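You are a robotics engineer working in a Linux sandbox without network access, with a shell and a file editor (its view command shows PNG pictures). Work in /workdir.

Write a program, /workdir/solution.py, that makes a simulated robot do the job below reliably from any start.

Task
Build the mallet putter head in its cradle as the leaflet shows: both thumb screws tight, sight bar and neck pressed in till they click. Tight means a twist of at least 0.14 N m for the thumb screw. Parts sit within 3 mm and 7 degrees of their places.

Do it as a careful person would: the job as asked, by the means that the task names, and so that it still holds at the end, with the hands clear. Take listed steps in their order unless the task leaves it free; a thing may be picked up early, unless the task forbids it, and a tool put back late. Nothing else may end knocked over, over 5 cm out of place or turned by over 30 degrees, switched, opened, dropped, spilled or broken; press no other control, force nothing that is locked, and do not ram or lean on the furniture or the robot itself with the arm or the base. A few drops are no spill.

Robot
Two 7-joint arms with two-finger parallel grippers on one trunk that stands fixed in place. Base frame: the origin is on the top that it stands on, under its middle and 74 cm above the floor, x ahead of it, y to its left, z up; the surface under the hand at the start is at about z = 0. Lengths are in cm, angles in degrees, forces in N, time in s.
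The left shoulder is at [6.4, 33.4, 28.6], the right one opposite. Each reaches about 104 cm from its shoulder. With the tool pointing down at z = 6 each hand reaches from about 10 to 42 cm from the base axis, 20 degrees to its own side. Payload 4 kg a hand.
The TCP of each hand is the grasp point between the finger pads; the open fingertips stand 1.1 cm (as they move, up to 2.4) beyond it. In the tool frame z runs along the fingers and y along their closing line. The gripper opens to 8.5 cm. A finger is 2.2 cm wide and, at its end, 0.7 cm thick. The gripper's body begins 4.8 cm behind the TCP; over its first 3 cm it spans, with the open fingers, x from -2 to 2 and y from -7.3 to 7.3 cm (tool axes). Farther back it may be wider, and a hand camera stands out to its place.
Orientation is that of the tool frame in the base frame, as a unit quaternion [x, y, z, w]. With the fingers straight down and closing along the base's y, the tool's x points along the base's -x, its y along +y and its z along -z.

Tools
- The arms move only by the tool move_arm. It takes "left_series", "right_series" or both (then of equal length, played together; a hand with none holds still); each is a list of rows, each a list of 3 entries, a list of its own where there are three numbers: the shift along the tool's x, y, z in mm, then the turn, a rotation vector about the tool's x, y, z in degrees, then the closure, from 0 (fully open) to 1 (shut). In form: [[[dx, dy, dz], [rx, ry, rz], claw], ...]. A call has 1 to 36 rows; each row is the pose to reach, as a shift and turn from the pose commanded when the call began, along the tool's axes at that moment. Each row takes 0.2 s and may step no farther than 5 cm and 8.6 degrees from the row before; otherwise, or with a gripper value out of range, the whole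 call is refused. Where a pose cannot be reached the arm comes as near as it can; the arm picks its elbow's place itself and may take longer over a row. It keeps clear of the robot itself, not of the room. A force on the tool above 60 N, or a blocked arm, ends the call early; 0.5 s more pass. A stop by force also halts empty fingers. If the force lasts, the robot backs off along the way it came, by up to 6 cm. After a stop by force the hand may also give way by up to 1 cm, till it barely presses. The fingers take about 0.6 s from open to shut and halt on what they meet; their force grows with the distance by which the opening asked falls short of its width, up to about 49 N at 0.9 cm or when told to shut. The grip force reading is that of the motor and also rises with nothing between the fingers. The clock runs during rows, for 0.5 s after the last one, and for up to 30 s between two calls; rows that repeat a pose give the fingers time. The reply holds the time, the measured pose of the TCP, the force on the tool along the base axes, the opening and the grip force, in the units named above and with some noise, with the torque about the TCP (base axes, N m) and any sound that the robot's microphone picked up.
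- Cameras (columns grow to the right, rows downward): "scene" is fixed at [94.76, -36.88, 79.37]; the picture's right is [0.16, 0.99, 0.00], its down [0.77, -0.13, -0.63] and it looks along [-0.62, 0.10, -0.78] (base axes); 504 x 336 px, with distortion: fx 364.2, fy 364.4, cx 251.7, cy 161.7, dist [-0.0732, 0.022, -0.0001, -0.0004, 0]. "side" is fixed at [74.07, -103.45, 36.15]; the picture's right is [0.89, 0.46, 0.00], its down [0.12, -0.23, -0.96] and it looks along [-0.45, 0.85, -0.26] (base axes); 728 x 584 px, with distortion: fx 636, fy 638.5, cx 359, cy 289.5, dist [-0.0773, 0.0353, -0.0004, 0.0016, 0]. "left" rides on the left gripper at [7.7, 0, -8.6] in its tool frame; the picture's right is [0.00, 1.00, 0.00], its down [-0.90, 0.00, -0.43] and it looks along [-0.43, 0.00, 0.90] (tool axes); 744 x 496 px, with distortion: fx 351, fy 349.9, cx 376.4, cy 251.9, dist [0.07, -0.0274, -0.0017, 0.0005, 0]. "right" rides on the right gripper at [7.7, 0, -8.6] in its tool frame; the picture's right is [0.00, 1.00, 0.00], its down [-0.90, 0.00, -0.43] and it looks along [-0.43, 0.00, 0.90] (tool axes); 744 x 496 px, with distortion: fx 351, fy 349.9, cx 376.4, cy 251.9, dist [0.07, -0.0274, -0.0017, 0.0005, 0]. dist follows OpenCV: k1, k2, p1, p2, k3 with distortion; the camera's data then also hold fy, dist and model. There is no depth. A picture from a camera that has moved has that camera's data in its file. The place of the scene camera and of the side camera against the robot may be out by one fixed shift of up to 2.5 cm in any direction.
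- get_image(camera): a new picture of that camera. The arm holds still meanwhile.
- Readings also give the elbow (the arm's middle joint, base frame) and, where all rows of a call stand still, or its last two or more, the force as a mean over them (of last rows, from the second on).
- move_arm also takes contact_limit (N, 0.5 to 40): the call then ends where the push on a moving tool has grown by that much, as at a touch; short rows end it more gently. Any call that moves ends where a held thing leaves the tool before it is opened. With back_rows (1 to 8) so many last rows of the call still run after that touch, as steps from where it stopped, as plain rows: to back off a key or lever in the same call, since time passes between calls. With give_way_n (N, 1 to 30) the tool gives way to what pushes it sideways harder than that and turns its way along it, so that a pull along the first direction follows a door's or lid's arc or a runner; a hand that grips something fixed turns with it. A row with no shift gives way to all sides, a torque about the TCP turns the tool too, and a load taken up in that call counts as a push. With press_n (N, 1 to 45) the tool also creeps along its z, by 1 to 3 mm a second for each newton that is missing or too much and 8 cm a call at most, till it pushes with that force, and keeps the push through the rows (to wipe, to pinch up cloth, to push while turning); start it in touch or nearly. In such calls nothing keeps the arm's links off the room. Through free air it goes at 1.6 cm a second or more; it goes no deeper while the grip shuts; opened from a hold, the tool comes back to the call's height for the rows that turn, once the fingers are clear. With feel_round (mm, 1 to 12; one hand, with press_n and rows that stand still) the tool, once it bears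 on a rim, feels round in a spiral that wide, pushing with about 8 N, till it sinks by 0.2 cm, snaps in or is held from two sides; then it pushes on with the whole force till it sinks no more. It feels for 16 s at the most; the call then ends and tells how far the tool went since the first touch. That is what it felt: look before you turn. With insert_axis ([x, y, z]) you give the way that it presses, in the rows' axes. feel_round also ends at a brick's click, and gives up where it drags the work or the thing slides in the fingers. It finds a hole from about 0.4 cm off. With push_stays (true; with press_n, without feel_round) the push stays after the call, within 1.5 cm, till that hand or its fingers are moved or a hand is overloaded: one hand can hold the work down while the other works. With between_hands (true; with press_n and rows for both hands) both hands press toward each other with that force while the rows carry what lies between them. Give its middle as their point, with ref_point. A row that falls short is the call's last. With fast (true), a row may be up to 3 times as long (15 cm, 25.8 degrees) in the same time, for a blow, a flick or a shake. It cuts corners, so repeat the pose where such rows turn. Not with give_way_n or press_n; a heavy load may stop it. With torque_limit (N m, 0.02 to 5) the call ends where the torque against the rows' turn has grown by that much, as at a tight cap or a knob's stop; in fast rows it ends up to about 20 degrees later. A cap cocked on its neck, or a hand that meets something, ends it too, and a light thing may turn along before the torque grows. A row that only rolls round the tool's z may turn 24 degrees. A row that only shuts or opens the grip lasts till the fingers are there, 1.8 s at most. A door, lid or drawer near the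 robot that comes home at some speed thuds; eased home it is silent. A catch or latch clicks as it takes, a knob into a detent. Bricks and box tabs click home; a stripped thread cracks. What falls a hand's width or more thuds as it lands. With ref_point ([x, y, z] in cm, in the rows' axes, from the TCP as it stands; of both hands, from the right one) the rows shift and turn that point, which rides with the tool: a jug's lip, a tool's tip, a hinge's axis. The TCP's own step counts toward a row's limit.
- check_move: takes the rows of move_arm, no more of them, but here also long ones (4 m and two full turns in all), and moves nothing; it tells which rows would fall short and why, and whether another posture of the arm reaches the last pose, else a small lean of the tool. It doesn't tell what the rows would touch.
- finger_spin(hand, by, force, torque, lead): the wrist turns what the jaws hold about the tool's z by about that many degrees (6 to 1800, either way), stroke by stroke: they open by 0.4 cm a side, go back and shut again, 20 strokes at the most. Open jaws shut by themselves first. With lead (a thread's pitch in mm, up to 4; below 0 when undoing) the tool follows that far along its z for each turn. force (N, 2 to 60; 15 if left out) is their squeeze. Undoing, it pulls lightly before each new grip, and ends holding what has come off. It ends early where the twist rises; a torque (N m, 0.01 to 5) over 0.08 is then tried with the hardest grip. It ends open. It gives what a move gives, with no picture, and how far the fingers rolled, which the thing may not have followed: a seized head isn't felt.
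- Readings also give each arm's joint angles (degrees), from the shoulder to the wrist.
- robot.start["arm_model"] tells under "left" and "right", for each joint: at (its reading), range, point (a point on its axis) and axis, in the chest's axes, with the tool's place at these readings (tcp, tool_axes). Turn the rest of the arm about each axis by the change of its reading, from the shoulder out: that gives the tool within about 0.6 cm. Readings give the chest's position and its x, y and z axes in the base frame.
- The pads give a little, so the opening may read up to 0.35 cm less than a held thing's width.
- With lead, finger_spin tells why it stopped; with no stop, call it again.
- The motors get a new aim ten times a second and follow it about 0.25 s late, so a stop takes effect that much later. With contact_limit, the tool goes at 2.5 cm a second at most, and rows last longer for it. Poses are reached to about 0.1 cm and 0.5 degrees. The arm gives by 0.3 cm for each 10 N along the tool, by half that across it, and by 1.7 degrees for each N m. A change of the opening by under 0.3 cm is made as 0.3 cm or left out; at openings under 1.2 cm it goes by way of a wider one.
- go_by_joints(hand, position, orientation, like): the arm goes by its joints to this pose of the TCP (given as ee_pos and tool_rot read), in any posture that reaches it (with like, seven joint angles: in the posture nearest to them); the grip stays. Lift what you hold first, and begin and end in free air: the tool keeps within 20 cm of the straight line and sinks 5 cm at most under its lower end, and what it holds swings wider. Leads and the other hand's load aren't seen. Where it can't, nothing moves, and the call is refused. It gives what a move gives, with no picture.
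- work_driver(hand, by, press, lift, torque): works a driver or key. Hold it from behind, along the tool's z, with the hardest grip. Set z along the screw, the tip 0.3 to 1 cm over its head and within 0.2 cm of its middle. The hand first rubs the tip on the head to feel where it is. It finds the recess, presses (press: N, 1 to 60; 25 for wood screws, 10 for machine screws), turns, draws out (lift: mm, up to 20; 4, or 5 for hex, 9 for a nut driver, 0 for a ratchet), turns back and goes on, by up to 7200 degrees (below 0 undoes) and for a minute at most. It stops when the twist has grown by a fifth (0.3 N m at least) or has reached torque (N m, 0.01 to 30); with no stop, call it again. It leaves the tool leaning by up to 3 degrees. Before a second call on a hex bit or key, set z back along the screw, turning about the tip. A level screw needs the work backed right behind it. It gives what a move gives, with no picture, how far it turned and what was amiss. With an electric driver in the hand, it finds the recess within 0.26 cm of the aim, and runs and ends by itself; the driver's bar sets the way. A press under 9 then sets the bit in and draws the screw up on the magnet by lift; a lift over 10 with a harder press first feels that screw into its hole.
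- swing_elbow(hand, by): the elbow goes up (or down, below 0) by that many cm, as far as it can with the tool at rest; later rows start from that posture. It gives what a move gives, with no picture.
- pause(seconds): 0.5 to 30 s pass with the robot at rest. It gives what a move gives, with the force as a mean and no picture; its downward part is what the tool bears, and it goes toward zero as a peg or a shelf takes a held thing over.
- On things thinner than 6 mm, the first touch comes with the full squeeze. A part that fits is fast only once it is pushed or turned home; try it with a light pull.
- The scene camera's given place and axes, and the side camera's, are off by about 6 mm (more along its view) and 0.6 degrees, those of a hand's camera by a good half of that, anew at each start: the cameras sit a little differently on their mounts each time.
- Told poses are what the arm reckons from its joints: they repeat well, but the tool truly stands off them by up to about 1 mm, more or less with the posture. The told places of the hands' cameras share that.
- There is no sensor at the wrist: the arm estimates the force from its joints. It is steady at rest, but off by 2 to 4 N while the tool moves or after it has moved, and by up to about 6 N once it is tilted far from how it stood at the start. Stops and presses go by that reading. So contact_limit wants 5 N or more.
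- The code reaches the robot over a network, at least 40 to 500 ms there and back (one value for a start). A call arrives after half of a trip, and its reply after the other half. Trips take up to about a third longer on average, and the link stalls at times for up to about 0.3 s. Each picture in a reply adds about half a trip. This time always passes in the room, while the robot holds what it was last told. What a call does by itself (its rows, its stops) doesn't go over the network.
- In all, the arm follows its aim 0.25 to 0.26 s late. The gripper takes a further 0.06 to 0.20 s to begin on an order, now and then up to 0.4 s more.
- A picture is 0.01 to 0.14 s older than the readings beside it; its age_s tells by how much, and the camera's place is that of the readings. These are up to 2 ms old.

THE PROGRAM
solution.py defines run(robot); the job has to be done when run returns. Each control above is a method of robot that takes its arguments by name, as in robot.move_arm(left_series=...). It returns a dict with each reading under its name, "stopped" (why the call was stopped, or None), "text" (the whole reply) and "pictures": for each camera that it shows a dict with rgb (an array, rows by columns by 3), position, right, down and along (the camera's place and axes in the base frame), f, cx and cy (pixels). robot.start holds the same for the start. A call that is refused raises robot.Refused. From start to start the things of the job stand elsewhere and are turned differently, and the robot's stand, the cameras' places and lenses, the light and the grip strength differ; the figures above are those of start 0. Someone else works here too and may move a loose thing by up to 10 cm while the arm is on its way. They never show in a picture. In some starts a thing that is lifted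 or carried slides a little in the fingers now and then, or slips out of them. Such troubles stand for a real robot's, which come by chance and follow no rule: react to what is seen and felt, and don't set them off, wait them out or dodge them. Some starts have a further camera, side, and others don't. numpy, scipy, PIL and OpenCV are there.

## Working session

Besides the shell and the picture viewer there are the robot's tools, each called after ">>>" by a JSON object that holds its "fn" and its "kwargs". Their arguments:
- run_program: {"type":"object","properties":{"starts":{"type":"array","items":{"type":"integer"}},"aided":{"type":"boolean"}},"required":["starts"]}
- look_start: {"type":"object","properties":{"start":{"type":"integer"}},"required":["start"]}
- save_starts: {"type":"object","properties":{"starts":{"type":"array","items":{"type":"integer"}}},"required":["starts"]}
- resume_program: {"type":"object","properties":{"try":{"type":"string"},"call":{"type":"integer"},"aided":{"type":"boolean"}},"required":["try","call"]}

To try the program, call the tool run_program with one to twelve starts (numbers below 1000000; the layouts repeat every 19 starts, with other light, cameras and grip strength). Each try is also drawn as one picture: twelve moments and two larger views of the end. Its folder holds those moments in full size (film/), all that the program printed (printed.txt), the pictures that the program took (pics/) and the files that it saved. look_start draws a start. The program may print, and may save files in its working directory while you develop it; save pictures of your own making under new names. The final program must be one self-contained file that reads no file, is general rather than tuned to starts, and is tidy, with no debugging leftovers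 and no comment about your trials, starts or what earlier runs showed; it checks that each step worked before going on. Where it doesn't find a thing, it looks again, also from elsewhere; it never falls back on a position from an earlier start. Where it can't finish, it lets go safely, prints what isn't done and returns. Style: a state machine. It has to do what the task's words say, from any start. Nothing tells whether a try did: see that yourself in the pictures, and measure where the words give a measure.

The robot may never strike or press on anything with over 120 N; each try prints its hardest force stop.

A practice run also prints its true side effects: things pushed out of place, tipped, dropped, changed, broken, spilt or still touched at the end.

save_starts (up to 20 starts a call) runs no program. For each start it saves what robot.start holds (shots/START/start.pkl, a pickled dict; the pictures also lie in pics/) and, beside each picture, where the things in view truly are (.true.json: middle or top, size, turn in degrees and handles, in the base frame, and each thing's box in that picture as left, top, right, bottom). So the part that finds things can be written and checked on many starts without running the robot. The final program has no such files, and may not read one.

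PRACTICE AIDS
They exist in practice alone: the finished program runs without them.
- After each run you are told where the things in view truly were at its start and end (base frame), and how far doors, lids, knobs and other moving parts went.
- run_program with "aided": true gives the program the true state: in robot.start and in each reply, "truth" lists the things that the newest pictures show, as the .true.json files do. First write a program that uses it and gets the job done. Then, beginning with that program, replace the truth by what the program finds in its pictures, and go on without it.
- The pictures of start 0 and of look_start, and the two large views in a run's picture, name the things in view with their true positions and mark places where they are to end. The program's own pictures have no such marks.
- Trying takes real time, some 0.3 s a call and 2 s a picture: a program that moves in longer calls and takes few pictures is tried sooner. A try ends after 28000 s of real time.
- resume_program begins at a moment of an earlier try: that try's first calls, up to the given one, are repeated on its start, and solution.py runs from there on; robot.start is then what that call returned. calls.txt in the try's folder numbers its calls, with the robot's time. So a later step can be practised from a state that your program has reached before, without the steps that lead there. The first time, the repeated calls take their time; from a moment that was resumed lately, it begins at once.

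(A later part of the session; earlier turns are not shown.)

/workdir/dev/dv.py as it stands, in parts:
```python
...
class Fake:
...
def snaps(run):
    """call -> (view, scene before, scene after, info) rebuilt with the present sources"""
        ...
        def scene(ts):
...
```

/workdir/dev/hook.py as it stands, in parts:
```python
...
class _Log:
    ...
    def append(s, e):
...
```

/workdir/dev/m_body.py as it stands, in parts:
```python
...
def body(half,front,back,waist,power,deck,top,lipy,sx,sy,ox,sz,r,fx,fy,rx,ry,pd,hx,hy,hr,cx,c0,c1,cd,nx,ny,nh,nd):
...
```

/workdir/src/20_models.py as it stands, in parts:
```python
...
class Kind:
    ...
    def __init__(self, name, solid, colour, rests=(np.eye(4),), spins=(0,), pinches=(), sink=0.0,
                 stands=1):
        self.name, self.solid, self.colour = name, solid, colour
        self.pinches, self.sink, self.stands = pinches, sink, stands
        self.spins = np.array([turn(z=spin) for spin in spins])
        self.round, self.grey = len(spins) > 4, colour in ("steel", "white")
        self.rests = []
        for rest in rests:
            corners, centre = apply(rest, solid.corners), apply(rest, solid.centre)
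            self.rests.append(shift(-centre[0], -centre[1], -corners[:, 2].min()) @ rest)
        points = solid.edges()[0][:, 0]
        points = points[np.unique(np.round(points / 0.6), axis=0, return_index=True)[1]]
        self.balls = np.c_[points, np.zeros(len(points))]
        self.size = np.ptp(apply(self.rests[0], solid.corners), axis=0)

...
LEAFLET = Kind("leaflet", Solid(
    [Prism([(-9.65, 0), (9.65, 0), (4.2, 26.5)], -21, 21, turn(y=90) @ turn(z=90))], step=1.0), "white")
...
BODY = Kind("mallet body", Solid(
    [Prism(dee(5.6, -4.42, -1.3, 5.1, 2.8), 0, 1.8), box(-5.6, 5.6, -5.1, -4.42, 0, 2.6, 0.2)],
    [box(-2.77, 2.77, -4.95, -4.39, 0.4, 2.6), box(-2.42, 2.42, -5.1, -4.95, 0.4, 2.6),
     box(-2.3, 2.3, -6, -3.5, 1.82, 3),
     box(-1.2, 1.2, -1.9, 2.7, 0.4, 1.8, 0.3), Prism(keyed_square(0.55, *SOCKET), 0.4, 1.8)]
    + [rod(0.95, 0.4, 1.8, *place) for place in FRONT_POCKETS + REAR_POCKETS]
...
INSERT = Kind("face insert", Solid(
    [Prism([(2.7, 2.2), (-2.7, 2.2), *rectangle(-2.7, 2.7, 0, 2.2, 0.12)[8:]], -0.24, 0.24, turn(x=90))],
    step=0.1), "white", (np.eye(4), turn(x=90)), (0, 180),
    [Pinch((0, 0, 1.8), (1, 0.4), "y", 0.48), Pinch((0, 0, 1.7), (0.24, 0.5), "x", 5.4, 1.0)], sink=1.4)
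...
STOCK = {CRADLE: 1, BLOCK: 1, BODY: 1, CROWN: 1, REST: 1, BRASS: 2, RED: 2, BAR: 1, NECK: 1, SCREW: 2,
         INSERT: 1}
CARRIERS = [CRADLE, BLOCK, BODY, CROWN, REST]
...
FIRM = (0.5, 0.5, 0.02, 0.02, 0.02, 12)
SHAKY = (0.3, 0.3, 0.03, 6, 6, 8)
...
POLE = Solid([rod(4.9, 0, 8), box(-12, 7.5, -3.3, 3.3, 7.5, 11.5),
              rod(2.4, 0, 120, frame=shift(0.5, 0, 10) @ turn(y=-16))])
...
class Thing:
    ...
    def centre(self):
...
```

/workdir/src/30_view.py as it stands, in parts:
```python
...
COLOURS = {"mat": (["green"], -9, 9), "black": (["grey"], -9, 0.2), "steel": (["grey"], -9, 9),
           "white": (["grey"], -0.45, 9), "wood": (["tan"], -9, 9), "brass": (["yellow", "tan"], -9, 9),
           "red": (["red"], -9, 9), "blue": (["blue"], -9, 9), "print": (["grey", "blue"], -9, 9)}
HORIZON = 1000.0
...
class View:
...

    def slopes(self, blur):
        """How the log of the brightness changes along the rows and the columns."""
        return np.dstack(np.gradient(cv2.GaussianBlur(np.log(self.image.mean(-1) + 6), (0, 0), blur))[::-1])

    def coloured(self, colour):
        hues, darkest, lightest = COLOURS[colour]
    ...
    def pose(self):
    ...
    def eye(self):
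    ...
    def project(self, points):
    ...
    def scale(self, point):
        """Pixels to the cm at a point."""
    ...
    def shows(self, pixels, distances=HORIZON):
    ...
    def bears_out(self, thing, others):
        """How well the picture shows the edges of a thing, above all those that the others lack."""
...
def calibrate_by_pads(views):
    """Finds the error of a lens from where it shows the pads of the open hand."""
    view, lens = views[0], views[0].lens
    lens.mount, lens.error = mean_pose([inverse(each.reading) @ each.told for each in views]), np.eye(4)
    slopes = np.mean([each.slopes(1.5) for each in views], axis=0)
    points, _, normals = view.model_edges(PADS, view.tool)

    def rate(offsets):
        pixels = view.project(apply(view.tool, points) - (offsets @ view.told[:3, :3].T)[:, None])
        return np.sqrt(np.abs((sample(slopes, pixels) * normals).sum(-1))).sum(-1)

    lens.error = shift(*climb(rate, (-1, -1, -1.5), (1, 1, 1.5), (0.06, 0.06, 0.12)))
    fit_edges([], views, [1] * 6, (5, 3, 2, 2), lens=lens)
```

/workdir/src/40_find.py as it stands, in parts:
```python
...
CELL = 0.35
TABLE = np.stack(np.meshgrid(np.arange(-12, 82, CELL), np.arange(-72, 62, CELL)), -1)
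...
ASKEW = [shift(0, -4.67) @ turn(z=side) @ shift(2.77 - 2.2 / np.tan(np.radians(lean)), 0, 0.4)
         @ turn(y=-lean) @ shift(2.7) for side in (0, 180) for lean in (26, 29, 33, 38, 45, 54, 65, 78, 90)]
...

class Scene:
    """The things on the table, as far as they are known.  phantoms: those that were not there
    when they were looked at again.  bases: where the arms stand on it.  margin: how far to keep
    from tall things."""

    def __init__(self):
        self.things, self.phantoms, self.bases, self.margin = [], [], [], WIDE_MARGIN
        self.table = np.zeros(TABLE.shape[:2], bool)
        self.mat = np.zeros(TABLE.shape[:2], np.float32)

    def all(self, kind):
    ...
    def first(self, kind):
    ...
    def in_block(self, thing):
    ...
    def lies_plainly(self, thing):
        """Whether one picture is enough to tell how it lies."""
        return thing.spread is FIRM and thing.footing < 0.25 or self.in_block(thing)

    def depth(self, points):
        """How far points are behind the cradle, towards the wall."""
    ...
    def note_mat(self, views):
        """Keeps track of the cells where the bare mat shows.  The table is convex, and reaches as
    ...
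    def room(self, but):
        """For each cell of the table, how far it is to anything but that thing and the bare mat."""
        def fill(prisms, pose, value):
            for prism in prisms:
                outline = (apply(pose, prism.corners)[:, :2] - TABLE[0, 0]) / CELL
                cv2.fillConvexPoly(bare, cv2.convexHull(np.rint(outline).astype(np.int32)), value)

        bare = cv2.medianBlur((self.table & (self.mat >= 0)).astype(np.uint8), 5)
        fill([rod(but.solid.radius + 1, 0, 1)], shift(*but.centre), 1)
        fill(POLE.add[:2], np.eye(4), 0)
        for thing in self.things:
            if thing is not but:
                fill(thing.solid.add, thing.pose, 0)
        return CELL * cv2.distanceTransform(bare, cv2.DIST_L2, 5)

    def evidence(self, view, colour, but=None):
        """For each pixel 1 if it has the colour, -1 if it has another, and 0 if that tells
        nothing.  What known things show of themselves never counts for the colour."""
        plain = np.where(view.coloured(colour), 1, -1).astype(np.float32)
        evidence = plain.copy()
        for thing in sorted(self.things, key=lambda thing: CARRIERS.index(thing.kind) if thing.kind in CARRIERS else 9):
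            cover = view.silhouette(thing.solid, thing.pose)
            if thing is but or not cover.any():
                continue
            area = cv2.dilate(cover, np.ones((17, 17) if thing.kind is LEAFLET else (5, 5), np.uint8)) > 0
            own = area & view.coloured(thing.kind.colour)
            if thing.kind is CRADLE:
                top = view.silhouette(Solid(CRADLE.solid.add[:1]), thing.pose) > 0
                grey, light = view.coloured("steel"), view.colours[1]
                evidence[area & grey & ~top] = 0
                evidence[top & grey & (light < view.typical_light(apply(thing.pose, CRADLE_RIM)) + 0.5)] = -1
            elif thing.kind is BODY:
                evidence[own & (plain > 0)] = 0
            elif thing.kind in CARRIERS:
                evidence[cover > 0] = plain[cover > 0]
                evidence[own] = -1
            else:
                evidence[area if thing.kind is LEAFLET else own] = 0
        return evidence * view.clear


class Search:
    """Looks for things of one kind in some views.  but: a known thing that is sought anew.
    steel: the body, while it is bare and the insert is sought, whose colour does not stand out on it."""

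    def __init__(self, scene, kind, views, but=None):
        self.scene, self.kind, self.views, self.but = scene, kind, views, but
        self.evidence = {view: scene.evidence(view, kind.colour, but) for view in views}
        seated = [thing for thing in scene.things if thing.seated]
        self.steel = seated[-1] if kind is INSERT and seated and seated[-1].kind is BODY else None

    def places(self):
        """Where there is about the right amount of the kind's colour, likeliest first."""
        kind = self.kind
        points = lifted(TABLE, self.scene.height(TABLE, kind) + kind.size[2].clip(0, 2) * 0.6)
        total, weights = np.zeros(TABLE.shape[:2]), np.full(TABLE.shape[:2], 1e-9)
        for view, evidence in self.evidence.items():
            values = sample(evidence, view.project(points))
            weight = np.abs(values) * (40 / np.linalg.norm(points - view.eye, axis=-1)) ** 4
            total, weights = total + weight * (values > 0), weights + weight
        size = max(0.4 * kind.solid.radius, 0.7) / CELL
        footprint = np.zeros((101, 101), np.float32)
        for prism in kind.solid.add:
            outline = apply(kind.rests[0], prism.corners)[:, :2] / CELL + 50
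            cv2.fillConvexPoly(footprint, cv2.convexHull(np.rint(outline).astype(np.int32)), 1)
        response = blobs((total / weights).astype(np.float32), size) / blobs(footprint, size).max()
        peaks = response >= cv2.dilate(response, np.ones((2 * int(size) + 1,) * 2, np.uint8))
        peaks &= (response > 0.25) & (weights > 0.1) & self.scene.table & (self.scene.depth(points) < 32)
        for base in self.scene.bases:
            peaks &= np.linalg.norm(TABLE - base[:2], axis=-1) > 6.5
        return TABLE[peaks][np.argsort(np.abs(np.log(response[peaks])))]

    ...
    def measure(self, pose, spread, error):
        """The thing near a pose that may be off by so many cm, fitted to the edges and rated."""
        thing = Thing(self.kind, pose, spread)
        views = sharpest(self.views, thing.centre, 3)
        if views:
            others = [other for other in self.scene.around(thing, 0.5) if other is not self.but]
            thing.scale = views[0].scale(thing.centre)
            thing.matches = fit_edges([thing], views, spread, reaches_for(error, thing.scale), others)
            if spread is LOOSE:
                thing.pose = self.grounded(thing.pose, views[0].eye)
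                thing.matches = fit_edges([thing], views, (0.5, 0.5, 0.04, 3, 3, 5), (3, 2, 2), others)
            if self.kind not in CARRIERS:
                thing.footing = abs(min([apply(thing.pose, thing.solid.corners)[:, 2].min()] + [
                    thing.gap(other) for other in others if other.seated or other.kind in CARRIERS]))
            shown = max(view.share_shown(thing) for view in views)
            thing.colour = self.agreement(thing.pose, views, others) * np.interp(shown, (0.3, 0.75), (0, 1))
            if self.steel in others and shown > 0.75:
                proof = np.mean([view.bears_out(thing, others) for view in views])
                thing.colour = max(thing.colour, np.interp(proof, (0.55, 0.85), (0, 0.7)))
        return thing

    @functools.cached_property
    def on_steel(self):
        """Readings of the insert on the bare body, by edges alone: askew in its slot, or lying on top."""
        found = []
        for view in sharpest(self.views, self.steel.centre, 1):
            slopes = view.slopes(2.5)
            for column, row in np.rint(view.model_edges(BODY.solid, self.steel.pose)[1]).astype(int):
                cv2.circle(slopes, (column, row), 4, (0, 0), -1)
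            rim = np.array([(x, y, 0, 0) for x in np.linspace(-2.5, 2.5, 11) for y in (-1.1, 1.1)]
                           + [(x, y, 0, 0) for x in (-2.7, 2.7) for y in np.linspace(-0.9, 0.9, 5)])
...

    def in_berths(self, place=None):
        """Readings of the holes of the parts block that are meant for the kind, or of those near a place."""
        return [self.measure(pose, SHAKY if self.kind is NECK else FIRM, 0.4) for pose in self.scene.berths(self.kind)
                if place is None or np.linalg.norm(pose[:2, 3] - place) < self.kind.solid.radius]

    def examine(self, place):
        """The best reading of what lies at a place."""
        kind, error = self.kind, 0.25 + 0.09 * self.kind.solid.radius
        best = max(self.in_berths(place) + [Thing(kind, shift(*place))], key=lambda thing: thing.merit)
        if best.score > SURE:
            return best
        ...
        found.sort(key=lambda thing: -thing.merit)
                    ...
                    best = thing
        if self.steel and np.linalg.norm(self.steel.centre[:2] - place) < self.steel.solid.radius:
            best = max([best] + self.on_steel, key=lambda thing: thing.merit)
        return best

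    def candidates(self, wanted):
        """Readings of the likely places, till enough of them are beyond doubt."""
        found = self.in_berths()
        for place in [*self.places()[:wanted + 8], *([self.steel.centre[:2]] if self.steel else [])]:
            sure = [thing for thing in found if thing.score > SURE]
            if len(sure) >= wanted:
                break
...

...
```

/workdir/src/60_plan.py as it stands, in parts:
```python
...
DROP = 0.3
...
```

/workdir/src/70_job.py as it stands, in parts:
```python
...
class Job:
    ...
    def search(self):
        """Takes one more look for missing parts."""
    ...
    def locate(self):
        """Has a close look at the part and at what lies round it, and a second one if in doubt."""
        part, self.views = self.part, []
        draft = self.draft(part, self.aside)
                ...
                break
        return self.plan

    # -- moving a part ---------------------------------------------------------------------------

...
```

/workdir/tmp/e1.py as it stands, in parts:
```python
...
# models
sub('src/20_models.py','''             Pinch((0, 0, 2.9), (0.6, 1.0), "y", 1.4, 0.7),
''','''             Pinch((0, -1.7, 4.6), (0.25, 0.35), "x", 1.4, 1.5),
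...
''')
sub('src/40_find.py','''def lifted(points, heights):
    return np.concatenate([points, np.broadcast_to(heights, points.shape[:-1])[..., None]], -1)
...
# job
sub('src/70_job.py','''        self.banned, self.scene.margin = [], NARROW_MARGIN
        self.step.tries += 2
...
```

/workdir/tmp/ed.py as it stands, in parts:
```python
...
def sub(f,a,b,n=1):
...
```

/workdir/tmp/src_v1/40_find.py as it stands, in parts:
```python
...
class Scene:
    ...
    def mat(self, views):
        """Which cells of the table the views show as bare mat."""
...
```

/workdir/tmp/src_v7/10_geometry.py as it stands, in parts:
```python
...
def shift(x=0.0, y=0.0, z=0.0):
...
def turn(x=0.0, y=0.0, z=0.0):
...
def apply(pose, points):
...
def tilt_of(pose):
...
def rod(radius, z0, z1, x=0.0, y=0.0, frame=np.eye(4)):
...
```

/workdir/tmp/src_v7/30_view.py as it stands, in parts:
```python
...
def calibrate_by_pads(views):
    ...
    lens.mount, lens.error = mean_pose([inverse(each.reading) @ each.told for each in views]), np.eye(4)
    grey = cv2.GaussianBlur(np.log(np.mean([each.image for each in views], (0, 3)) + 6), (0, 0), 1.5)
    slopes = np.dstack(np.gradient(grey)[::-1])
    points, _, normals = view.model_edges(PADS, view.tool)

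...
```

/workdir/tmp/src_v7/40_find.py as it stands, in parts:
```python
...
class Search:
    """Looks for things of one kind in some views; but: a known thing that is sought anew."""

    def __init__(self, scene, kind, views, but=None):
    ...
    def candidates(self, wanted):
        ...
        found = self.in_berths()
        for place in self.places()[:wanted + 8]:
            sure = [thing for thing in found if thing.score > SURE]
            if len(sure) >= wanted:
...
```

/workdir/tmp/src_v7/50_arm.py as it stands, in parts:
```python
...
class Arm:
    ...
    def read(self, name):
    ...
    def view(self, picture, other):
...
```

```bash
cd /workdir; export OMP_NUM_THREADS=1 OPENBLAS_NUM_THREADS=1; python3 - <<'E'
import sys; sys.path.insert(0,'tmp')
from ed import sub
F='src/40_find.py'; t=open(F).read()
a=t.index('    @functools.cached_property\n    def on_steel'); b=t.index('    def in_berths'); open(F,'w').write(t[:a]+t[b:])
sub(F,'''            if self.steel in others and shown > 0.75:
                proof = np.mean([view.bears_out(thing, others) for view in views])
                thing.colour = max(thing.colour, np.interp(proof, (0.55, 0.85), (0, 0.7)))
''','')
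sub(F,'''    """Looks for things of one kind in some views.  but: a known thing that is sought anew.
    steel: the body, while it is bare and the insert is sought, whose colour does not stand out on it."""
''','''    """Looks for things of one kind in some views; but: a known thing that is sought anew."""
''')
sub(F,'''        seated = [thing for thing in scene.things if thing.seated]
        self.steel = seated[-1] if kind is INSERT and seated and seated[-1].kind is BODY else None
''','')
sub(F,'''        for place in [*self.places()[:wanted + 8], *([self.steel.centre[:2]] if self.steel else [])]:
''','''        for place in self.places()[:wanted + 8]:
''')
sub(F,'''        if self.steel and np.linalg.norm(self.steel.centre[:2] - place) < self.steel.solid.radius:
            best = max([best] + self.on_steel, key=lambda thing: thing.merit)
        return best
''','''        return max([best] + self.askew(place), key=lambda thing: thing.merit)

    def askew(self, place):
        """Readings of the insert with one corner in its slot and the other end up, near a place."""
        poses = [body.pose @ pose for body in self.scene.all(BODY) if body.seated for pose in ASKEW]
        return [self.measure(pose, SHAKY, 0.3) for pose in poses
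                if self.kind is INSERT and np.linalg.norm(pose[:2, 3] - place) < 4]
''')
sub(F,'''            elif thing.kind is BODY:
                evidence[own & (plain > 0)] = 0
''','''            elif thing.kind is BODY and thing.seated and colour == "ivory":
                evidence[cover > 0] = view.warmth(cover > 0, view.scale(thing.centre))[cover > 0]
            elif thing.kind is BODY:
                evidence[own & (plain > 0)] = 0
''')
sub(F,'''        def fill(prisms, pose, value):
            for prism in prisms:
                outline = (apply(pose, prism.corners)[:, :2] - TABLE[0, 0]) / CELL
                cv2.fillConvexPoly(bare, cv2.convexHull(np.rint(outline).astype(np.int32)), value)

        bare = cv2.medianBlur((self.table & (self.mat >= 0)).astype(np.uint8), 5)
        fill([rod(but.solid.radius + 1, 0, 1)], shift(*but.centre), 1)
        fill(POLE.add[:2], np.eye(4), 0)
        for thing in self.things:
            if thing is not but:
                fill(thing.solid.add, thing.pose, 0)
        return CELL * cv2.distanceTransform(bare, cv2.DIST_L2, 5)
''','''        bare = cv2.medianBlur((self.table & (self.mat >= 0)).astype(np.uint8), 5)
        fill_cells(bare, [rod(but.solid.radius + 1, 0, 1)], shift(*but.centre), 1)
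        fill_cells(bare, POLE.add[:2], np.eye(4), 0)
        for thing in self.things:
            if thing is not but:
                fill_cells(bare, thing.solid.add, thing.pose, 0)
        return distances_in(bare)

    def clutter(self):
        """For each cell of the table, how far it is to anything unknown that is too large to be a small part."""
        strange = (self.mat < 0).astype(np.uint8)
        for thing in self.things:
            fill_cells(strange, thing.solid.add, thing.pose, 0)
        return distances_in(distances_in(strange) < 2.8) - 2.8
''')
sub(F,'''class Scene:
''','''def fill_cells(cells, prisms, pose, value):
    for prism in prisms:
        outline = (apply(pose, prism.corners)[:, :2] - TABLE[0, 0]) / CELL
        cv2.fillConvexPoly(cells, cv2.convexHull(np.rint(outline).astype(np.int32)), value)


def distances_in(cells):
    """For each of the marked cells, how far it is to an unmarked one."""
    return CELL * cv2.distanceTransform(cells.astype(np.uint8), cv2.DIST_L2, 5)


class Scene:
''')
V='src/30_view.py'
sub(V,'''    def slopes(self, blur):
        """How the log of the brightness changes along the rows and the columns."""
        return np.dstack(np.gradient(cv2.GaussianBlur(np.log(self.image.mean(-1) + 6), (0, 0), blur))[::-1])

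''','''    def warmth(self, area, scale):
        """From -1 to 1, how clearly each pixel is of a warmer shade than the area is round it."""
        logs = np.log(cv2.GaussianBlur(self.image, (0, 0), 1.0) + 6)
        shade = logs[..., :2].mean(-1) - logs[..., 2]
        shade = np.clip(128 + 400 * (shade - np.median(shade[area])) * area, 0, 255).astype(np.uint8)
        around = cv2.medianBlur(shade, 2 * int(min(3.5 * scale, 100)) + 1)
        return np.clip((shade.astype(np.float32) - around) / 12 - 2, -1, 1)

''')
sub(V,'''    slopes = np.mean([each.slopes(1.5) for each in views], axis=0)
''','''    grey = cv2.GaussianBlur(np.log(np.mean([each.image for each in views], (0, 3)) + 6), (0, 0), 1.5)
    slopes = np.dstack(np.gradient(grey)[::-1])
''')
sub(V,'''           "white": (["grey"], -0.45, 9), "wood": (["tan"], -9, 9), "brass": (["yellow", "tan"], -9, 9),
           "red": (["red"], -9, 9), "blue": (["blue"], -9, 9), "print": (["grey", "blue"], -9, 9)}''','''           "white": (["grey"], -0.45, 9), "ivory": (["grey"], -0.45, 9), "wood": (["tan"], -9, 9),
           "brass": (["yellow", "tan"], -9, 9), "red": (["red"], -9, 9), "blue": (["blue"], -9, 9),
           "print": (["grey", "blue"], -9, 9)}''')
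sub('src/20_models.py','''step=0.1), "white", (np.eye(4), turn(x=90))''','''step=0.1), "ivory", (np.eye(4), turn(x=90))''')
sub('src/20_models.py','''colour in ("steel", "white")''','''colour in ("steel", "white", "ivory")''')
E
cat > tmp/t1.py <<'E'
import sys,re; sys.path.insert(0,'/workdir/dev')
from dv import *
for run in sys.argv[1:]:
  S,get=snaps(run); out=[]; k=0
  L=open(f'runs/{run}/trace.txt').read().split('STRESS DROP')[-1]; first=int(re.search(r'#(\d+) pic',L).group(1))
  for c in S:
    if c<first or k>=6 or S[c]['state'] not in('check','search','locate','inspect'): continue
    v,sc,_=get(c); u=[u for u in v.truth or [] if u['name']=='face insert']
    if not u: continue
    C=np.array(u[0]['centre'],float)
    if not v.shows(v.project(C)) or v.scale(C)<10: continue
    k+=1; sc.things=[t for t in sc.things if t.kind is not INSERT]; f=Search(sc,INSERT,[v]).candidates(1)
    if not f: out.append('#%d none'%c); continue
    t=max(f,key=lambda t:t.score); tl=tilt_of(t.pose)
    out.append('#%d d%.1f t%d %.2f/%.2f'%(c,np.linalg.norm(t.centre-C),min(tl,180-tl),t.edges,t.colour))
  print(run[9:],'t%d'%u[0]['tilt'] if u else '',' | '.join(out))
E
(python3 tmp/t1.py 022_start95 022_start96 022_start97 022_start98 021_start89 > tmp/o1.txt 2>&1 & python3 tmp/t1.py 022_start99 022_start100 022_start101 022_start102 > tmp/o2.txt 2>&1; wait); cat tmp/o1.txt tmp/o2.txt | tail -20
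```

```text
95 t0 #144 d1.7 t0 0.96/0.68 | #151 d7.9 t0 0.40/0.61 | #159 d0.2 t0 0.68/0.79 | #162 d0.1 t3 0.80/0.89 | #165 d2.7 t0 0.48/0.60 | #222 d6.7 t0 0.89/0.80
96 t35 #236 d0.5 t22 0.60/0.49 | #241 none | #246 d0.2 t25 0.82/0.61 | #254 d37.7 t0 0.92/0.63 | #330 d0.6 t0 0.41/0.61 | #333 d0.5 t0 0.55/0.73
97 t151 #116 d0.5 t0 0.45/0.79 | #121 d1.6 t0 0.90/0.74 | #131 d0.4 t22 0.77/0.81 | #136 d2.8 t89 0.66/0.83 | #141 d0.4 t29 0.78/0.89 | #144 d0.4 t21 0.72/0.80
98 t90 #118 d0.1 t89 0.81/0.61 | #129 d53.2 t0 0.51/0.59 | #133 d0.0 t89 0.86/0.89 | #144 d5.7 t89 0.33/0.64 | #147 none | #154 d52.4 t0 0.42/0.43
89 t36 #3 d0.7 t66 0.82/0.23 | #13 d0.4 t32 0.94/0.76 | #19 d0.1 t35 0.90/0.60 | #26 d0.2 t32 0.87/0.64 | #125 d0.1 t36 0.93/0.66 | #129 d0.1 t33 0.83/0.74
99 t0 #88 d0.1 t0 0.81/0.82 | #93 d1.4 t19 0.58/0.67 | #96 d0.1 t0 0.91/0.88 | #99 d0.1 t0 0.76/0.86 | #102 d0.4 t7 0.86/0.56 | #116 d0.1 t0 0.75/0.83
100 t65 #76 d0.0 t70 0.86/0.89 | #81 d0.3 t72 0.63/0.82 | #84 d0.2 t73 0.75/0.91 | #89 d1.8 t9 0.53/0.78 | #92 none | #95 d36.9 t0 0.34/0.70
101 t0 #109 d0.1 t0 0.94/0.89 | #114 d0.1 t0 0.74/0.82 | #121 d0.1 t0 0.73/0.86 | #128 d51.0 t0 0.63/0.35 | #134 d0.1 t0 0.74/0.80 | #137 d1.2 t0 0.58/0.78
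102 t0 #175 d0.1 t0 0.91/0.85 | #179 d0.1 t0 0.91/0.79 | #183 d0.2 t0 0.81/0.71 | #190 d0.1 t0 0.86/0.71 | #193 d0.2 t0 0.67/0.69 | #202 d1.7 t89 0.62/0.81
```

```bash
cd /workdir; export OMP_NUM_THREADS=1 OPENBLAS_NUM_THREADS=1; cat > tmp/t3.py <<'E'
import sys,re; sys.path.insert(0,'/workdir/dev')
from dv import *
small={k.name for k in STOCK if k not in CARRIERS}; TR=[]; PH=[]
def at(m,p): i=np.clip(np.rint((np.array(p[:2])-TABLE[0,0])/CELL).astype(int),0,np.array(m.shape[::-1])-1); return m[i[1],i[0]]
for run in sys.argv[1:]:
  S,get=snaps(run)
  for c,s in S.items():
    if s['state'] not in('check','search','locate','inspect','survey'): continue
    v,sc,_=get(c); T=[u for u in v.truth or [] if u['name'] in small and 'centre' in u]
    if not sc.first(LEAFLET) or not T: continue
    sc.note_mat([v]); m=sc.clutter()
    for u in T:
        if v.shows(v.project(np.array(u['centre'],float))): TR.append((round(float(at(m,u['centre'])),1),run[:3]+run[9:],c,u['name'][:6],u['centre'][:2]))
    old=[t['pose'][:3,3] for t in s['before']]
    for t in s['after']:
        p=t['pose'][:3,3]
        if t['kind'] in small and min(np.linalg.norm(p-o) for o in old)>2 and min(np.linalg.norm(p-u['centre']) for u in T)>4: PH.append((round(float(at(m,p)),1),p[:2].round().tolist()))
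TR.sort(); PH.sort(); print(len(TR),'true; nearest',TR[:6]); print(len(PH),'phantoms; <2.5:',sum(p[0]<2.5 for p in PH),'by the mug:',[p[0] for p in PH if np.linalg.norm(np.array(p[1])-(58,-73))<16])
E
(python3 tmp/t3.py 022_start101 022_start98 022_start95 013_start38 013_start40 013_start45 > tmp/o1.txt 2>&1 & python3 tmp/t3.py 022_start96 022_start100 020_start89 013_start47 013_start49 013_start50 012_start24 > tmp/o2.txt 2>&1; wait); cat tmp/o1.txt tmp/o2.txt | tail -20
```

```text
1293 true; nearest [(-2.8, '02295', 297, 'putter', [23.3, -38.2]), (0.6, '02295', 107, 'brass ', [29.2, -23.5]), (0.7, '02295', 297, 'thumb ', [31.7, -37.8]), (0.7, '02295', 347, 'brass ', [31.9, -5.0]), (0.7, '02295', 347, 'thumb ', [31.7, -37.8]), (0.7, '02295', 387, 'brass ', [31.9, -5.0])]
51 phantoms; <2.5: 22 by the mug: [-2.5, -0.3, -0.3, -0.1, -0.1, -0.0, 0.3, 29.9]
1369 true; nearest [(1.0, '02296', 392, 'thumb ', [37.0, -8.7]), (1.2, '02296', 384, 'thumb ', [37.0, -8.7]), (1.3, '02296', 262, 'thumb ', [37.0, -8.7]), (1.5, '02296', 347, 'putter', [6.8, -14.9]), (3.9, '01347', 155, 'sight ', [25.8, -28.6]), (4.7, '022100', 168, 'putter', [53.1, -33.6])]
22 phantoms; <2.5: 1 by the mug: []
```

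```bash
cd /workdir; export OMP_NUM_THREADS=1 OPENBLAS_NUM_THREADS=1; python3 - <<'E'
import sys; sys.path.insert(0,'tmp')
from ed import sub
F='src/40_find.py'
sub(F,'''        for base in self.scene.bases:
            peaks &=''','''        if kind not in CARRIERS:
            peaks &= self.scene.clutter() > 1.5
        for base in self.scene.bases:
            peaks &=''')
sub(F,'''        """Whether one picture is enough to tell how it lies."""
        return thing.spread is FIRM and thing.footing < 0.25 or self.in_block(thing)
''','''        """Whether one picture is enough to tell how it lies."""
        on_mat = apply(thing.pose, thing.solid.corners)[:, 2].min() < 0.2 and thing.footing < 0.25
        return thing.spread is FIRM and (on_mat or thing.kind in CARRIERS) or self.in_block(thing)
''')
J='src/70_job.py'
sub(J,'''        """Has a close look at the part and at what lies round it, and a second one if in doubt."""
''','''        """Has a close look at the part and at what lies round it, and a second one if in doubt.  The
        hand sees a held insert only edge on, so one that lies oddly is first set on the bare mat."""
''')
sub(J,'''                break
        return self.plan
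''','''                break
        self.aside |= part.kind is INSERT and not self.scene.lies_plainly(part)
        return self.plan
''')
sub('dev/stress2.py','_n[0]<2','_n[0]<1')
E
./build.sh dev dev/stress2.py; timeout 570 dev/e5.sh 009_start23 010_start23 010_start30 011_start27 012_start22 012_start24 012_start26 013_start38 013_start40 013_start45 013_start47 013_start49 013_start50 | cut -c1-200 | awk 'NF>1'
```

```text
2690 solution.py
010_start30 #98 Wb d0.5 t0/0 0.62/0.65
012_start22 #407 Sb d0.1 t19/28 0.92/0.87
012_start26 #214 FALSE I 0.82/0.60 s8 | #233 FALSE I 0.77/0.40 s14 | #249 FALSE I 0.52/0.45 s14 | #261 FALSE I 0.73/0.67 s13 | #269 I d24.4 t0/27 0.91/0.56
013_start47 #116 I d1.3 t0/90 0.48/0.75 | #135 FALSE I 0.51/0.40 s7
bad 9 of 199 B e0.83 c0.95 s0.89/0.87 I e0.88 c0.87 s0.85/0.71 Wb e0.70 c0.86 s0.75/0.59 S e0.86 c0.83 s0.86/0.62 Sb e0.89 c0.88 s0.88/0.74 Wr e0.72 c0.90 s0.80/0.69 C e0.74 c0.89 s0.81/0.77 N e0.67 c
010_start23 #103 Wb d6.7 t179/0 0.62/0.49 | #107 Wb d6.7 t179/0 0.66/0.45 | #111 Wb d6.8 t179/0 0.66/0.41 | #115 Wb d6.8 t179/0 0.67/0.44 | #119 Wb d6.8 t179/0 0.64/0.45 | #123 Wb d6.7 t179/0 0.65/0.4
011_start27 #14 FALSE S 0.45/0.46 s12 | #30 FALSE S 0.39/0.53 s17
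013_start45 #51 LOST Wb
bad 17 of 221 B e0.85 c0.94 s0.90/0.86 I e0.94 c0.90 s0.84/0.80 Wb e0.67 c0.88 s0.75/0.64 S e0.81 c0.78 s0.79/0.66 N e0.67 c0.84 s0.75/0.54 Wr e0.70 c0.90 s0.80/0.66 Sb e0.91 c0.87 s0.89/0.83 C e0.80 
```

>>> {"fn": "run_program", "kwargs": {"starts": [95,96,97,98,99,100,101,102], "aided": true}}

```text
start 95: the program ran to its end; ended at 505 s after 312 calls; force stops 0; side effects: none; picture: runs/023_start95/film.png
truly, at the start (base frame, cm): mallet body middle [18.6, -18.5, 1.3], turned 90.0 degrees; face insert middle [48.1, -28.7, 1.3], turned -45.0 degrees; brass weight middle [34.7, -22.2, 1.9], turned 34.0 degrees; brass weight middle [29.2, -23.5, 2.7], turned 97.0 degrees; red weight middle [67.2, -38.6, 1.1], turned 92.0 degrees; red weight middle [38.9, -12.2, 1.1], turned -117.0 degrees; crown plate middle [25.8, 9.2, 1.2], turned 137.0 degrees; thumb screw middle [34.8, -31.6, 1.0], turned -32.0 degrees; thumb screw middle [31.7, -37.8, 1.0], turned -50.0 degrees; sight bar middle [34.7, -52.6, 0.5], turned 68.0 degrees; putter neck middle [23.3, -38.2, 1.1], turned 163.0 degrees; leaflet middle [61.2, -6.2, 13.3], turned -32.0 degrees; parts block middle [48.9, -35.1, 0.7], turned -45.0 degrees; crown rest middle [22.0, 5.0, 0.5], turned -59.0 degrees
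truly, at the end (base frame, cm): mallet body middle [35.7, -20.9, 2.1], turned -45.0 degrees; face insert middle [32.4, -24.2, 2.3], turned -45.0 degrees; brass weight middle [31.5, -4.5, 1.1], turned 33.0 degrees; brass weight middle [29.2, -23.5, 2.7], turned 97.0 degrees; red weight middle [67.2, -38.6, 1.1], turned 92.0 degrees; red weight middle [38.9, -12.2, 1.1], turned -117.0 degrees; crown plate middle [25.8, 9.2, 1.2], turned 137.0 degrees; thumb screw middle [34.8, -31.6, 1.0], turned -32.0 degrees; thumb screw middle [31.7, -37.8, 1.0], turned -50.0 degrees; sight bar middle [34.7, -52.6, 0.5], turned 68.0 degrees; putter neck middle [23.3, -38.2, 1.1], turned 163.0 degrees; ferrules carton middle [33.2, 40.3, 2.8], turned -48.0 degrees; crown rest middle [22.0, 5.0, 0.5], turned -59.0 degrees; parts block middle [48.9, -35.1, 0.7], turned -45.0 degrees; lead tape carton middle [21.9, 50.2, 2.8], turned -41.0 degrees
5 setbacks: the face insert slipped out of the fingers | the face insert is not where it was seen | the face insert is not where it was seen | the face insert is not where it was seen | the face insert is not where it was seen 
 The putter head is built.
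calls 312 peak MB 331

start 96: the program ran to its end; ended at 383 s after 239 calls; force stops 0; side effects: none; picture: runs/023_start96/film.png
truly, at the start (base frame, cm): mallet body middle [30.7, 15.5, 1.3], turned -97.0 degrees; face insert middle [29.6, -20.6, 1.3], turned -91.0 degrees; brass weight middle [13.2, -15.0, 1.1], turned -172.0 degrees; brass weight middle [26.7, -8.8, 1.7], turned 14.0 degrees; red weight middle [35.2, -21.2, 1.1], turned -132.0 degrees; red weight middle [20.5, -10.6, 2.7], turned 93.0 degrees; crown plate middle [37.8, 38.7, 0.4], turned -127.0 degrees; thumb screw middle [13.9, 8.8, 1.0], turned -89.0 degrees; thumb screw middle [37.0, -8.7, 1.0], turned 134.0 degrees; sight bar middle [32.5, -42.3, 0.5], turned -169.0 degrees; putter neck middle [6.8, -14.9, 1.1], turned -21.0 degrees; leaflet middle [52.8, 2.4, 13.3], turned -82.0 degrees; crown rest middle [27.9, 29.5, 0.5], turned -90.0 degrees; parts block middle [25.5, -25.6, 0.7], turned -91.0 degrees; masking tape middle [65.0, -48.0, 1.3], turned -90.0 degrees; ferrules carton middle [67.0, 40.0, 2.8], turned -93.0 degrees
truly, at the end (base frame, cm): mallet body middle [25.5, -5.1, 2.1], turned -90.0 degrees; face insert middle [20.8, -5.0, 2.3], turned 89.0 degrees; brass weight middle [13.2, -15.0, 1.1], turned -172.0 degrees; brass weight middle [11.8, -8.0, 0.9], turned -89.0 degrees; red weight middle [35.2, -21.2, 1.1], turned -132.0 degrees; red weight middle [38.9, -15.4, 1.1], turned 96.0 degrees; crown plate middle [37.8, 38.7, 0.4], turned -127.0 degrees; thumb screw middle [13.9, 8.8, 1.0], turned -89.0 degrees; thumb screw middle [37.0, -8.7, 1.0], turned 134.0 degrees; sight bar middle [32.5, -42.3, 0.5], turned -169.0 degrees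; putter neck middle [6.8, -14.9, 1.1], turned -21.0 degrees; crown rest middle [27.9, 29.5, 0.5], turned -90.0 degrees; parts block middle [25.5, -25.6, 0.7], turned -91.0 degrees; mug middle [53.0, -68.0, 4.8], turned -50.0 degrees
1 setbacks: the face insert slipped out of the fingers 
 The putter head is built.
calls 239 peak MB 300

start 97: the program ran to its end; ended at 348 s after 218 calls; force stops 0; side effects: none; picture: runs/023_start97/film.png
truly, at the start (base frame, cm): mallet body middle [14.5, -12.7, 1.3], turned -121.0 degrees; face insert middle [32.4, -42.1, 1.3], turned -87.0 degrees; brass weight middle [27.8, -10.2, 1.1], turned 24.0 degrees; brass weight middle [18.7, -43.5, 1.1], turned 75.0 degrees; red weight middle [36.7, -30.0, 1.1], turned 86.0 degrees; red weight middle [18.6, -25.7, 1.1], turned -71.0 degrees; crown plate middle [34.1, 24.1, 1.0], turned 151.0 degrees; thumb screw middle [36.6, -33.9, 1.0], turned -1.0 degrees; thumb screw middle [38.5, -9.8, 1.0], turned 149.0 degrees; sight bar middle [26.7, -25.2, 2.1], turned 11.0 degrees; putter neck middle [40.0, -21.3, 1.1], turned 139.0 degrees; leaflet middle [56.4, -22.6, 13.3], turned -95.0 degrees; crown rest middle [32.9, 14.5, 0.5], turned -90.0 degrees; parts block middle [28.6, -47.2, 0.7], turned -87.0 degrees; masking tape middle [70.0, -63.0, 1.3], turned -90.0 degrees; ferrules carton middle [72.0, 25.0, 2.8], turned -93.0 degrees
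truly, at the end (base frame, cm): mallet body middle [30.4, -20.0, 2.1], turned -90.0 degrees; face insert middle [25.7, -20.0, 2.3], turned -90.0 degrees; brass weight middle [27.8, -10.2, 1.1], turned 24.0 degrees; brass weight middle [18.7, -43.5, 1.1], turned 75.0 degrees; red weight middle [36.7, -30.0, 1.1], turned 86.0 degrees; red weight middle [18.6, -25.7, 1.1], turned -71.0 degrees; crown plate middle [34.1, 24.1, 1.0], turned 151.0 degrees; thumb screw middle [36.6, -33.9, 1.0], turned -1.0 degrees; thumb screw middle [38.5, -9.8, 1.0], turned 149.0 degrees; sight bar middle [32.8, -2.4, 0.5], turned -1.0 degrees; putter neck middle [40.0, -21.3, 1.1], turned 139.0 degrees; parts block middle [28.6, -47.2, 0.7], turned -87.0 degrees; leaflet middle [56.4, -22.6, 13.3], turned -95.0 degrees
2 setbacks: the face insert slipped out of the fingers | the face insert is not in its seat 
 The putter head is built.
calls 218 peak MB 336

start 98: the program ran to its end; ended at 667 s after 465 calls; force stops 0; side effects: none; picture: runs/023_start98/film.png
truly, at the start (base frame, cm): mallet body middle [21.9, 2.7, 1.3], turned 111.0 degrees; face insert middle [38.1, -32.8, 1.3], turned -101.0 degrees; brass weight middle [25.0, -12.3, 2.7], turned -99.0 degrees; brass weight middle [38.7, -18.0, 1.1], turned -29.0 degrees; red weight middle [16.0, -38.0, 1.1], turned -138.0 degrees; red weight middle [19.4, -8.5, 1.1], turned -117.0 degrees; crown plate middle [39.2, 38.4, 0.4], turned 0.0 degrees; thumb screw middle [39.6, -6.8, 1.0], turned -51.0 degrees; thumb screw middle [32.7, -18.7, 0.8], turned -5.0 degrees; sight bar middle [27.0, -18.7, 1.4], turned -115.0 degrees; putter neck middle [9.3, -15.2, 1.1], turned -46.0 degrees; parts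 block middle [33.2, -36.9, 0.7], turned -101.0 degrees; leaflet middle [56.4, -20.7, 13.3], turned -90.0 degrees; crown rest middle [32.9, 24.5, 0.5], turned -90.0 degrees; masking tape middle [70.0, -53.0, 1.3], turned -90.0 degrees; mug middle [58.0, -73.0, 4.8], turned -50.0 degrees
truly, at the end (base frame, cm): mallet body middle [30.6, -10.0, 2.1], turned -90.0 degrees; face insert middle [25.9, -10.0, 2.3], turned 90.0 degrees; brass weight middle [34.6, 4.7, 1.1], turned -97.0 degrees; brass weight middle [38.7, -18.0, 1.1], turned -29.0 degrees; red weight middle [16.0, -38.0, 1.1], turned -138.0 degrees; red weight middle [19.4, -8.5, 1.1], turned -117.0 degrees; crown plate middle [39.2, 38.4, 0.4], turned 0.0 degrees; thumb screw middle [39.6, -6.8, 1.0], turned -51.0 degrees; thumb screw middle [32.7, -18.7, 0.8], turned -5.0 degrees; sight bar middle [27.0, -18.7, 1.4], turned -115.0 degrees; putter neck middle [9.3, -15.2, 1.1], turned -46.0 degrees; parts block middle [33.2, -37.0, 0.7], turned -101.0 degrees; crown rest middle [32.9, 24.5, 0.5], turned -90.0 degrees
1 setbacks: the face insert slipped out of the fingers 
 The putter head is built.
calls 465 peak MB 314

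start 99: the program ran to its end; ended at 211 s after 176 calls; force stops 0; side effects: none; picture: runs/023_start99/film.png
truly, at the start (base frame, cm): mallet body middle [13.7, -17.8, 1.3], turned -96.0 degrees; face insert middle [54.1, -32.4, 1.3], turned -54.0 degrees; brass weight middle [25.0, -5.7, 1.1], turned 156.0 degrees; brass weight middle [65.8, -35.8, 1.1], turned 149.0 degrees; red weight middle [51.4, -53.4, 1.1], turned -162.0 degrees; red weight middle [40.1, -40.1, 1.1], turned -14.0 degrees; crown plate middle [14.6, 14.5, 1.1], turned 99.0 degrees; thumb screw middle [31.6, -9.1, 1.0], turned 106.0 degrees; thumb screw middle [28.8, -25.9, 1.0], turned -66.0 degrees; sight bar middle [33.8, -37.7, 0.5], turned -31.0 degrees; putter neck middle [21.2, -29.4, 1.1], turned 25.0 degrees; leaflet middle [51.8, -2.8, 13.3], turned -49.0 degrees; parts block middle [53.9, -38.8, 0.7], turned -54.0 degrees
truly, at the end (base frame, cm): mallet body middle [35.7, -20.8, 2.1], turned -45.0 degrees; face insert middle [32.4, -24.1, 2.3], turned -45.0 degrees; brass weight middle [25.0, -5.7, 1.1], turned 156.0 degrees; brass weight middle [65.8, -35.8, 1.1], turned 149.0 degrees; red weight middle [51.4, -53.4, 1.1], turned -162.0 degrees; red weight middle [40.1, -40.1, 1.1], turned -14.0 degrees; crown plate middle [14.6, 14.5, 1.1], turned 99.0 degrees; thumb screw middle [31.6, -9.1, 1.0], turned 106.0 degrees; thumb screw middle [28.8, -25.9, 1.0], turned -66.0 degrees; sight bar middle [33.8, -37.7, 0.5], turned -31.0 degrees; putter neck middle [21.2, -29.4, 1.1], turned 25.0 degrees; ferrules carton middle [33.2, 40.3, 2.8], turned -48.0 degrees; leaflet middle [51.8, -2.8, 13.3], turned -49.0 degrees; crown rest middle [13.0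, 5.2, 0.5], turned -45.0 degrees; parts block middle [53.8, -38.7, 0.7], turned -54.0 degrees; lead tape carton middle [21.9, 50.2, 2.8], turned -41.0 degrees
2 setbacks: the face insert slipped out of the fingers | the face insert is not in its seat 
 The putter head is built.
calls 176 peak MB 320

start 100: the program ran to its end; ended at 354 s after 244 calls; force stops 0; side effects: none; picture: runs/023_start100/film.png
truly, at the start (base frame, cm): mallet body middle [17.1, -4.3, 1.3], turned 57.0 degrees; face insert middle [46.0, -26.6, 1.3], turned -39.0 degrees; brass weight middle [53.6, -21.4, 1.1], turned 22.0 degrees; brass weight middle [55.6, -26.5, 1.1], turned -95.0 degrees; red weight middle [44.2, -46.6, 1.1], turned 21.0 degrees; red weight middle [42.6, -14.6, 1.1], turned 121.0 degrees; crown plate middle [0.4, 19.1, 1.2], turned 0.0 degrees; thumb screw middle [30.0, -1.7, 1.0], turned 70.0 degrees; thumb screw middle [39.7, -22.3, 1.0], turned 130.0 degrees; sight bar middle [29.3, -38.3, 0.5], turned -157.0 degrees; putter neck middle [53.1, -33.6, 4.3], turned -39.0 degrees; leaflet middle [41.5, 6.4, 13.3], turned -43.0 degrees; parts block middle [47.4, -32.9, 0.7], turned -39.0 degrees; crown rest middle [6.5, 16.4, 0.5], turned -83.0 degrees
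truly, at the end (base frame, cm): mallet body middle [28.5, -13.8, 2.1], turned -45.0 degrees; face insert middle [25.2, -17.1, 2.3], turned -45.0 degrees; brass weight middle [53.6, -21.4, 1.1], turned 22.0 degrees; brass weight middle [55.6, -26.5, 1.1], turned -95.0 degrees; red weight middle [44.2, -46.6, 1.1], turned 21.0 degrees; red weight middle [42.6, -14.6, 1.1], turned 121.0 degrees; crown plate middle [0.4, 19.1, 1.2], turned 0.0 degrees; thumb screw middle [30.0, -1.7, 1.0], turned 70.0 degrees; thumb screw middle [39.7, -22.3, 1.0], turned 130.0 degrees; sight bar middle [29.3, -38.3, 0.5], turned -157.0 degrees; putter neck middle [53.1, -33.6, 4.3], turned -39.0 degrees; leaflet middle [41.5, 6.4, 13.3], turned -43.0 degrees; parts block middle [47.4, -32.9, 0.7], turned -39.0 degrees; ferrules carton middle [26.2, 47.4, 2.8], turned -48.0 degrees; crown rest middle [6.5, 16.4, 0.5], turned -83.0 degrees
2 setbacks: the face insert slipped out of the fingers | the face insert is not in its seat 
 The putter head is built.
calls 244 peak MB 296

start 101: the program ran to its end; ended at 346 s after 267 calls; force stops 0; side effects: none; picture: runs/023_start101/film.png
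truly, at the start (base frame, cm): mallet body middle [27.5, 10.0, 1.3], turned -168.0 degrees; face insert middle [38.3, -31.2, 1.3], turned -97.0 degrees; brass weight middle [29.3, -8.2, 1.9], turned 24.0 degrees; brass weight middle [20.3, -25.0, 1.1], turned 6.0 degrees; red weight middle [17.1, -40.2, 1.1], turned 177.0 degrees; red weight middle [42.2, -12.5, 1.1], turned 53.0 degrees; crown plate middle [23.6, 38.1, 0.4], turned -27.0 degrees; thumb screw middle [25.6, -22.3, 1.0], turned -10.0 degrees; thumb screw middle [39.6, -1.5, 1.0], turned 166.0 degrees; sight bar middle [21.3, -7.3, 0.5], turned -169.0 degrees; putter neck middle [20.8, -18.3, 1.1], turned -25.0 degrees; leaflet middle [57.6, -2.6, 13.3], turned -98.0 degrees; parts block middle [33.7, -35.7, 0.7], turned -97.0 degrees; crown rest middle [32.9, 24.5, 0.5], turned -90.0 degrees
truly, at the end (base frame, cm): mallet body middle [30.5, -10.0, 2.1], turned -90.0 degrees; face insert middle [25.8, -9.9, 2.3], turned 90.0 degrees; brass weight middle [18.8, 1.5, 1.1], turned 19.0 degrees; brass weight middle [20.3, -25.0, 1.1], turned 6.0 degrees; red weight middle [17.1, -40.2, 1.1], turned 177.0 degrees; red weight middle [42.2, -12.5, 1.1], turned 53.0 degrees; crown plate middle [23.6, 38.1, 0.4], turned -27.0 degrees; thumb screw middle [25.6, -22.3, 1.0], turned -10.0 degrees; thumb screw middle [39.6, -1.5, 1.0], turned 166.0 degrees; sight bar middle [21.3, -7.3, 0.5], turned -169.0 degrees; putter neck middle [20.8, -18.3, 1.1], turned -25.0 degrees; parts block middle [33.7, -35.7, 0.7], turned -97.0 degrees; crown rest middle [32.9, 24.5, 0.5], turned -90.0 degrees
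2 setbacks: the face insert slipped out of the fingers | the face insert slipped out of the fingers 
 The putter head is built.
calls 267 peak MB 332

start 102: the program ran to its end; ended at 387 s after 302 calls; force stops 0; side effects: none; picture: runs/023_start102/film.png
truly, at the start (base frame, cm): mallet body middle [12.8, -16.7, 1.3], turned -54.0 degrees; face insert middle [35.1, -50.9, 1.3], turned -91.0 degrees; brass weight middle [24.9, -31.5, 2.7], turned -99.0 degrees; brass weight middle [25.3, -27.7, 2.7], turned 99.0 degrees; red weight middle [41.2, -52.1, 1.1], turned 48.0 degrees; red weight middle [30.6, -27.7, 1.9], turned 47.0 degrees; crown plate middle [32.3, 8.2, 1.1], turned 148.0 degrees; thumb screw middle [13.5, -34.5, 1.0], turned 96.0 degrees; thumb screw middle [19.9, -34.6, 1.0], turned 76.0 degrees; sight bar middle [17.8, -50.6, 0.5], turned 141.0 degrees; putter neck middle [39.1, -38.2, 1.1], turned 121.0 degrees; leaflet middle [58.2, -21.1, 13.3], turned -78.0 degrees; parts block middle [31.0, -55.8, 0.7], turned -91.0 degrees; ferrules carton middle [72.0, 15.0, 2.8], turned -93.0 degrees; crown rest middle [27.6, 0.9, 0.5], turned -107.0 degrees
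truly, at the end (base frame, cm): mallet body middle [30.6, -30.0, 2.1], turned -90.0 degrees; face insert middle [25.9, -29.9, 2.3], turned -90.0 degrees; brass weight middle [38.8, -10.1, 1.1], turned -103.0 degrees; brass weight middle [40.8, -17.1, 1.1], turned 93.0 degrees; red weight middle [41.2, -52.1, 1.1], turned 48.0 degrees; red weight middle [32.3, -14.3, 1.1], turned 44.0 degrees; crown plate middle [32.3, 8.2, 1.1], turned 148.0 degrees; thumb screw middle [13.5, -34.5, 1.0], turned 96.0 degrees; thumb screw middle [19.9, -34.6, 1.0], turned 76.0 degrees; sight bar middle [17.8, -50.6, 0.5], turned 141.0 degrees; putter neck middle [39.1, -38.2, 1.1], turned 121.0 degrees; parts block middle [31.0, -55.8, 0.7], turned -91.0 degrees
3 setbacks: the face insert slipped out of the fingers | it stands 1.4 cm too high | it stands 1.4 cm too high 
 The putter head is built.
calls 302 peak MB 328
```

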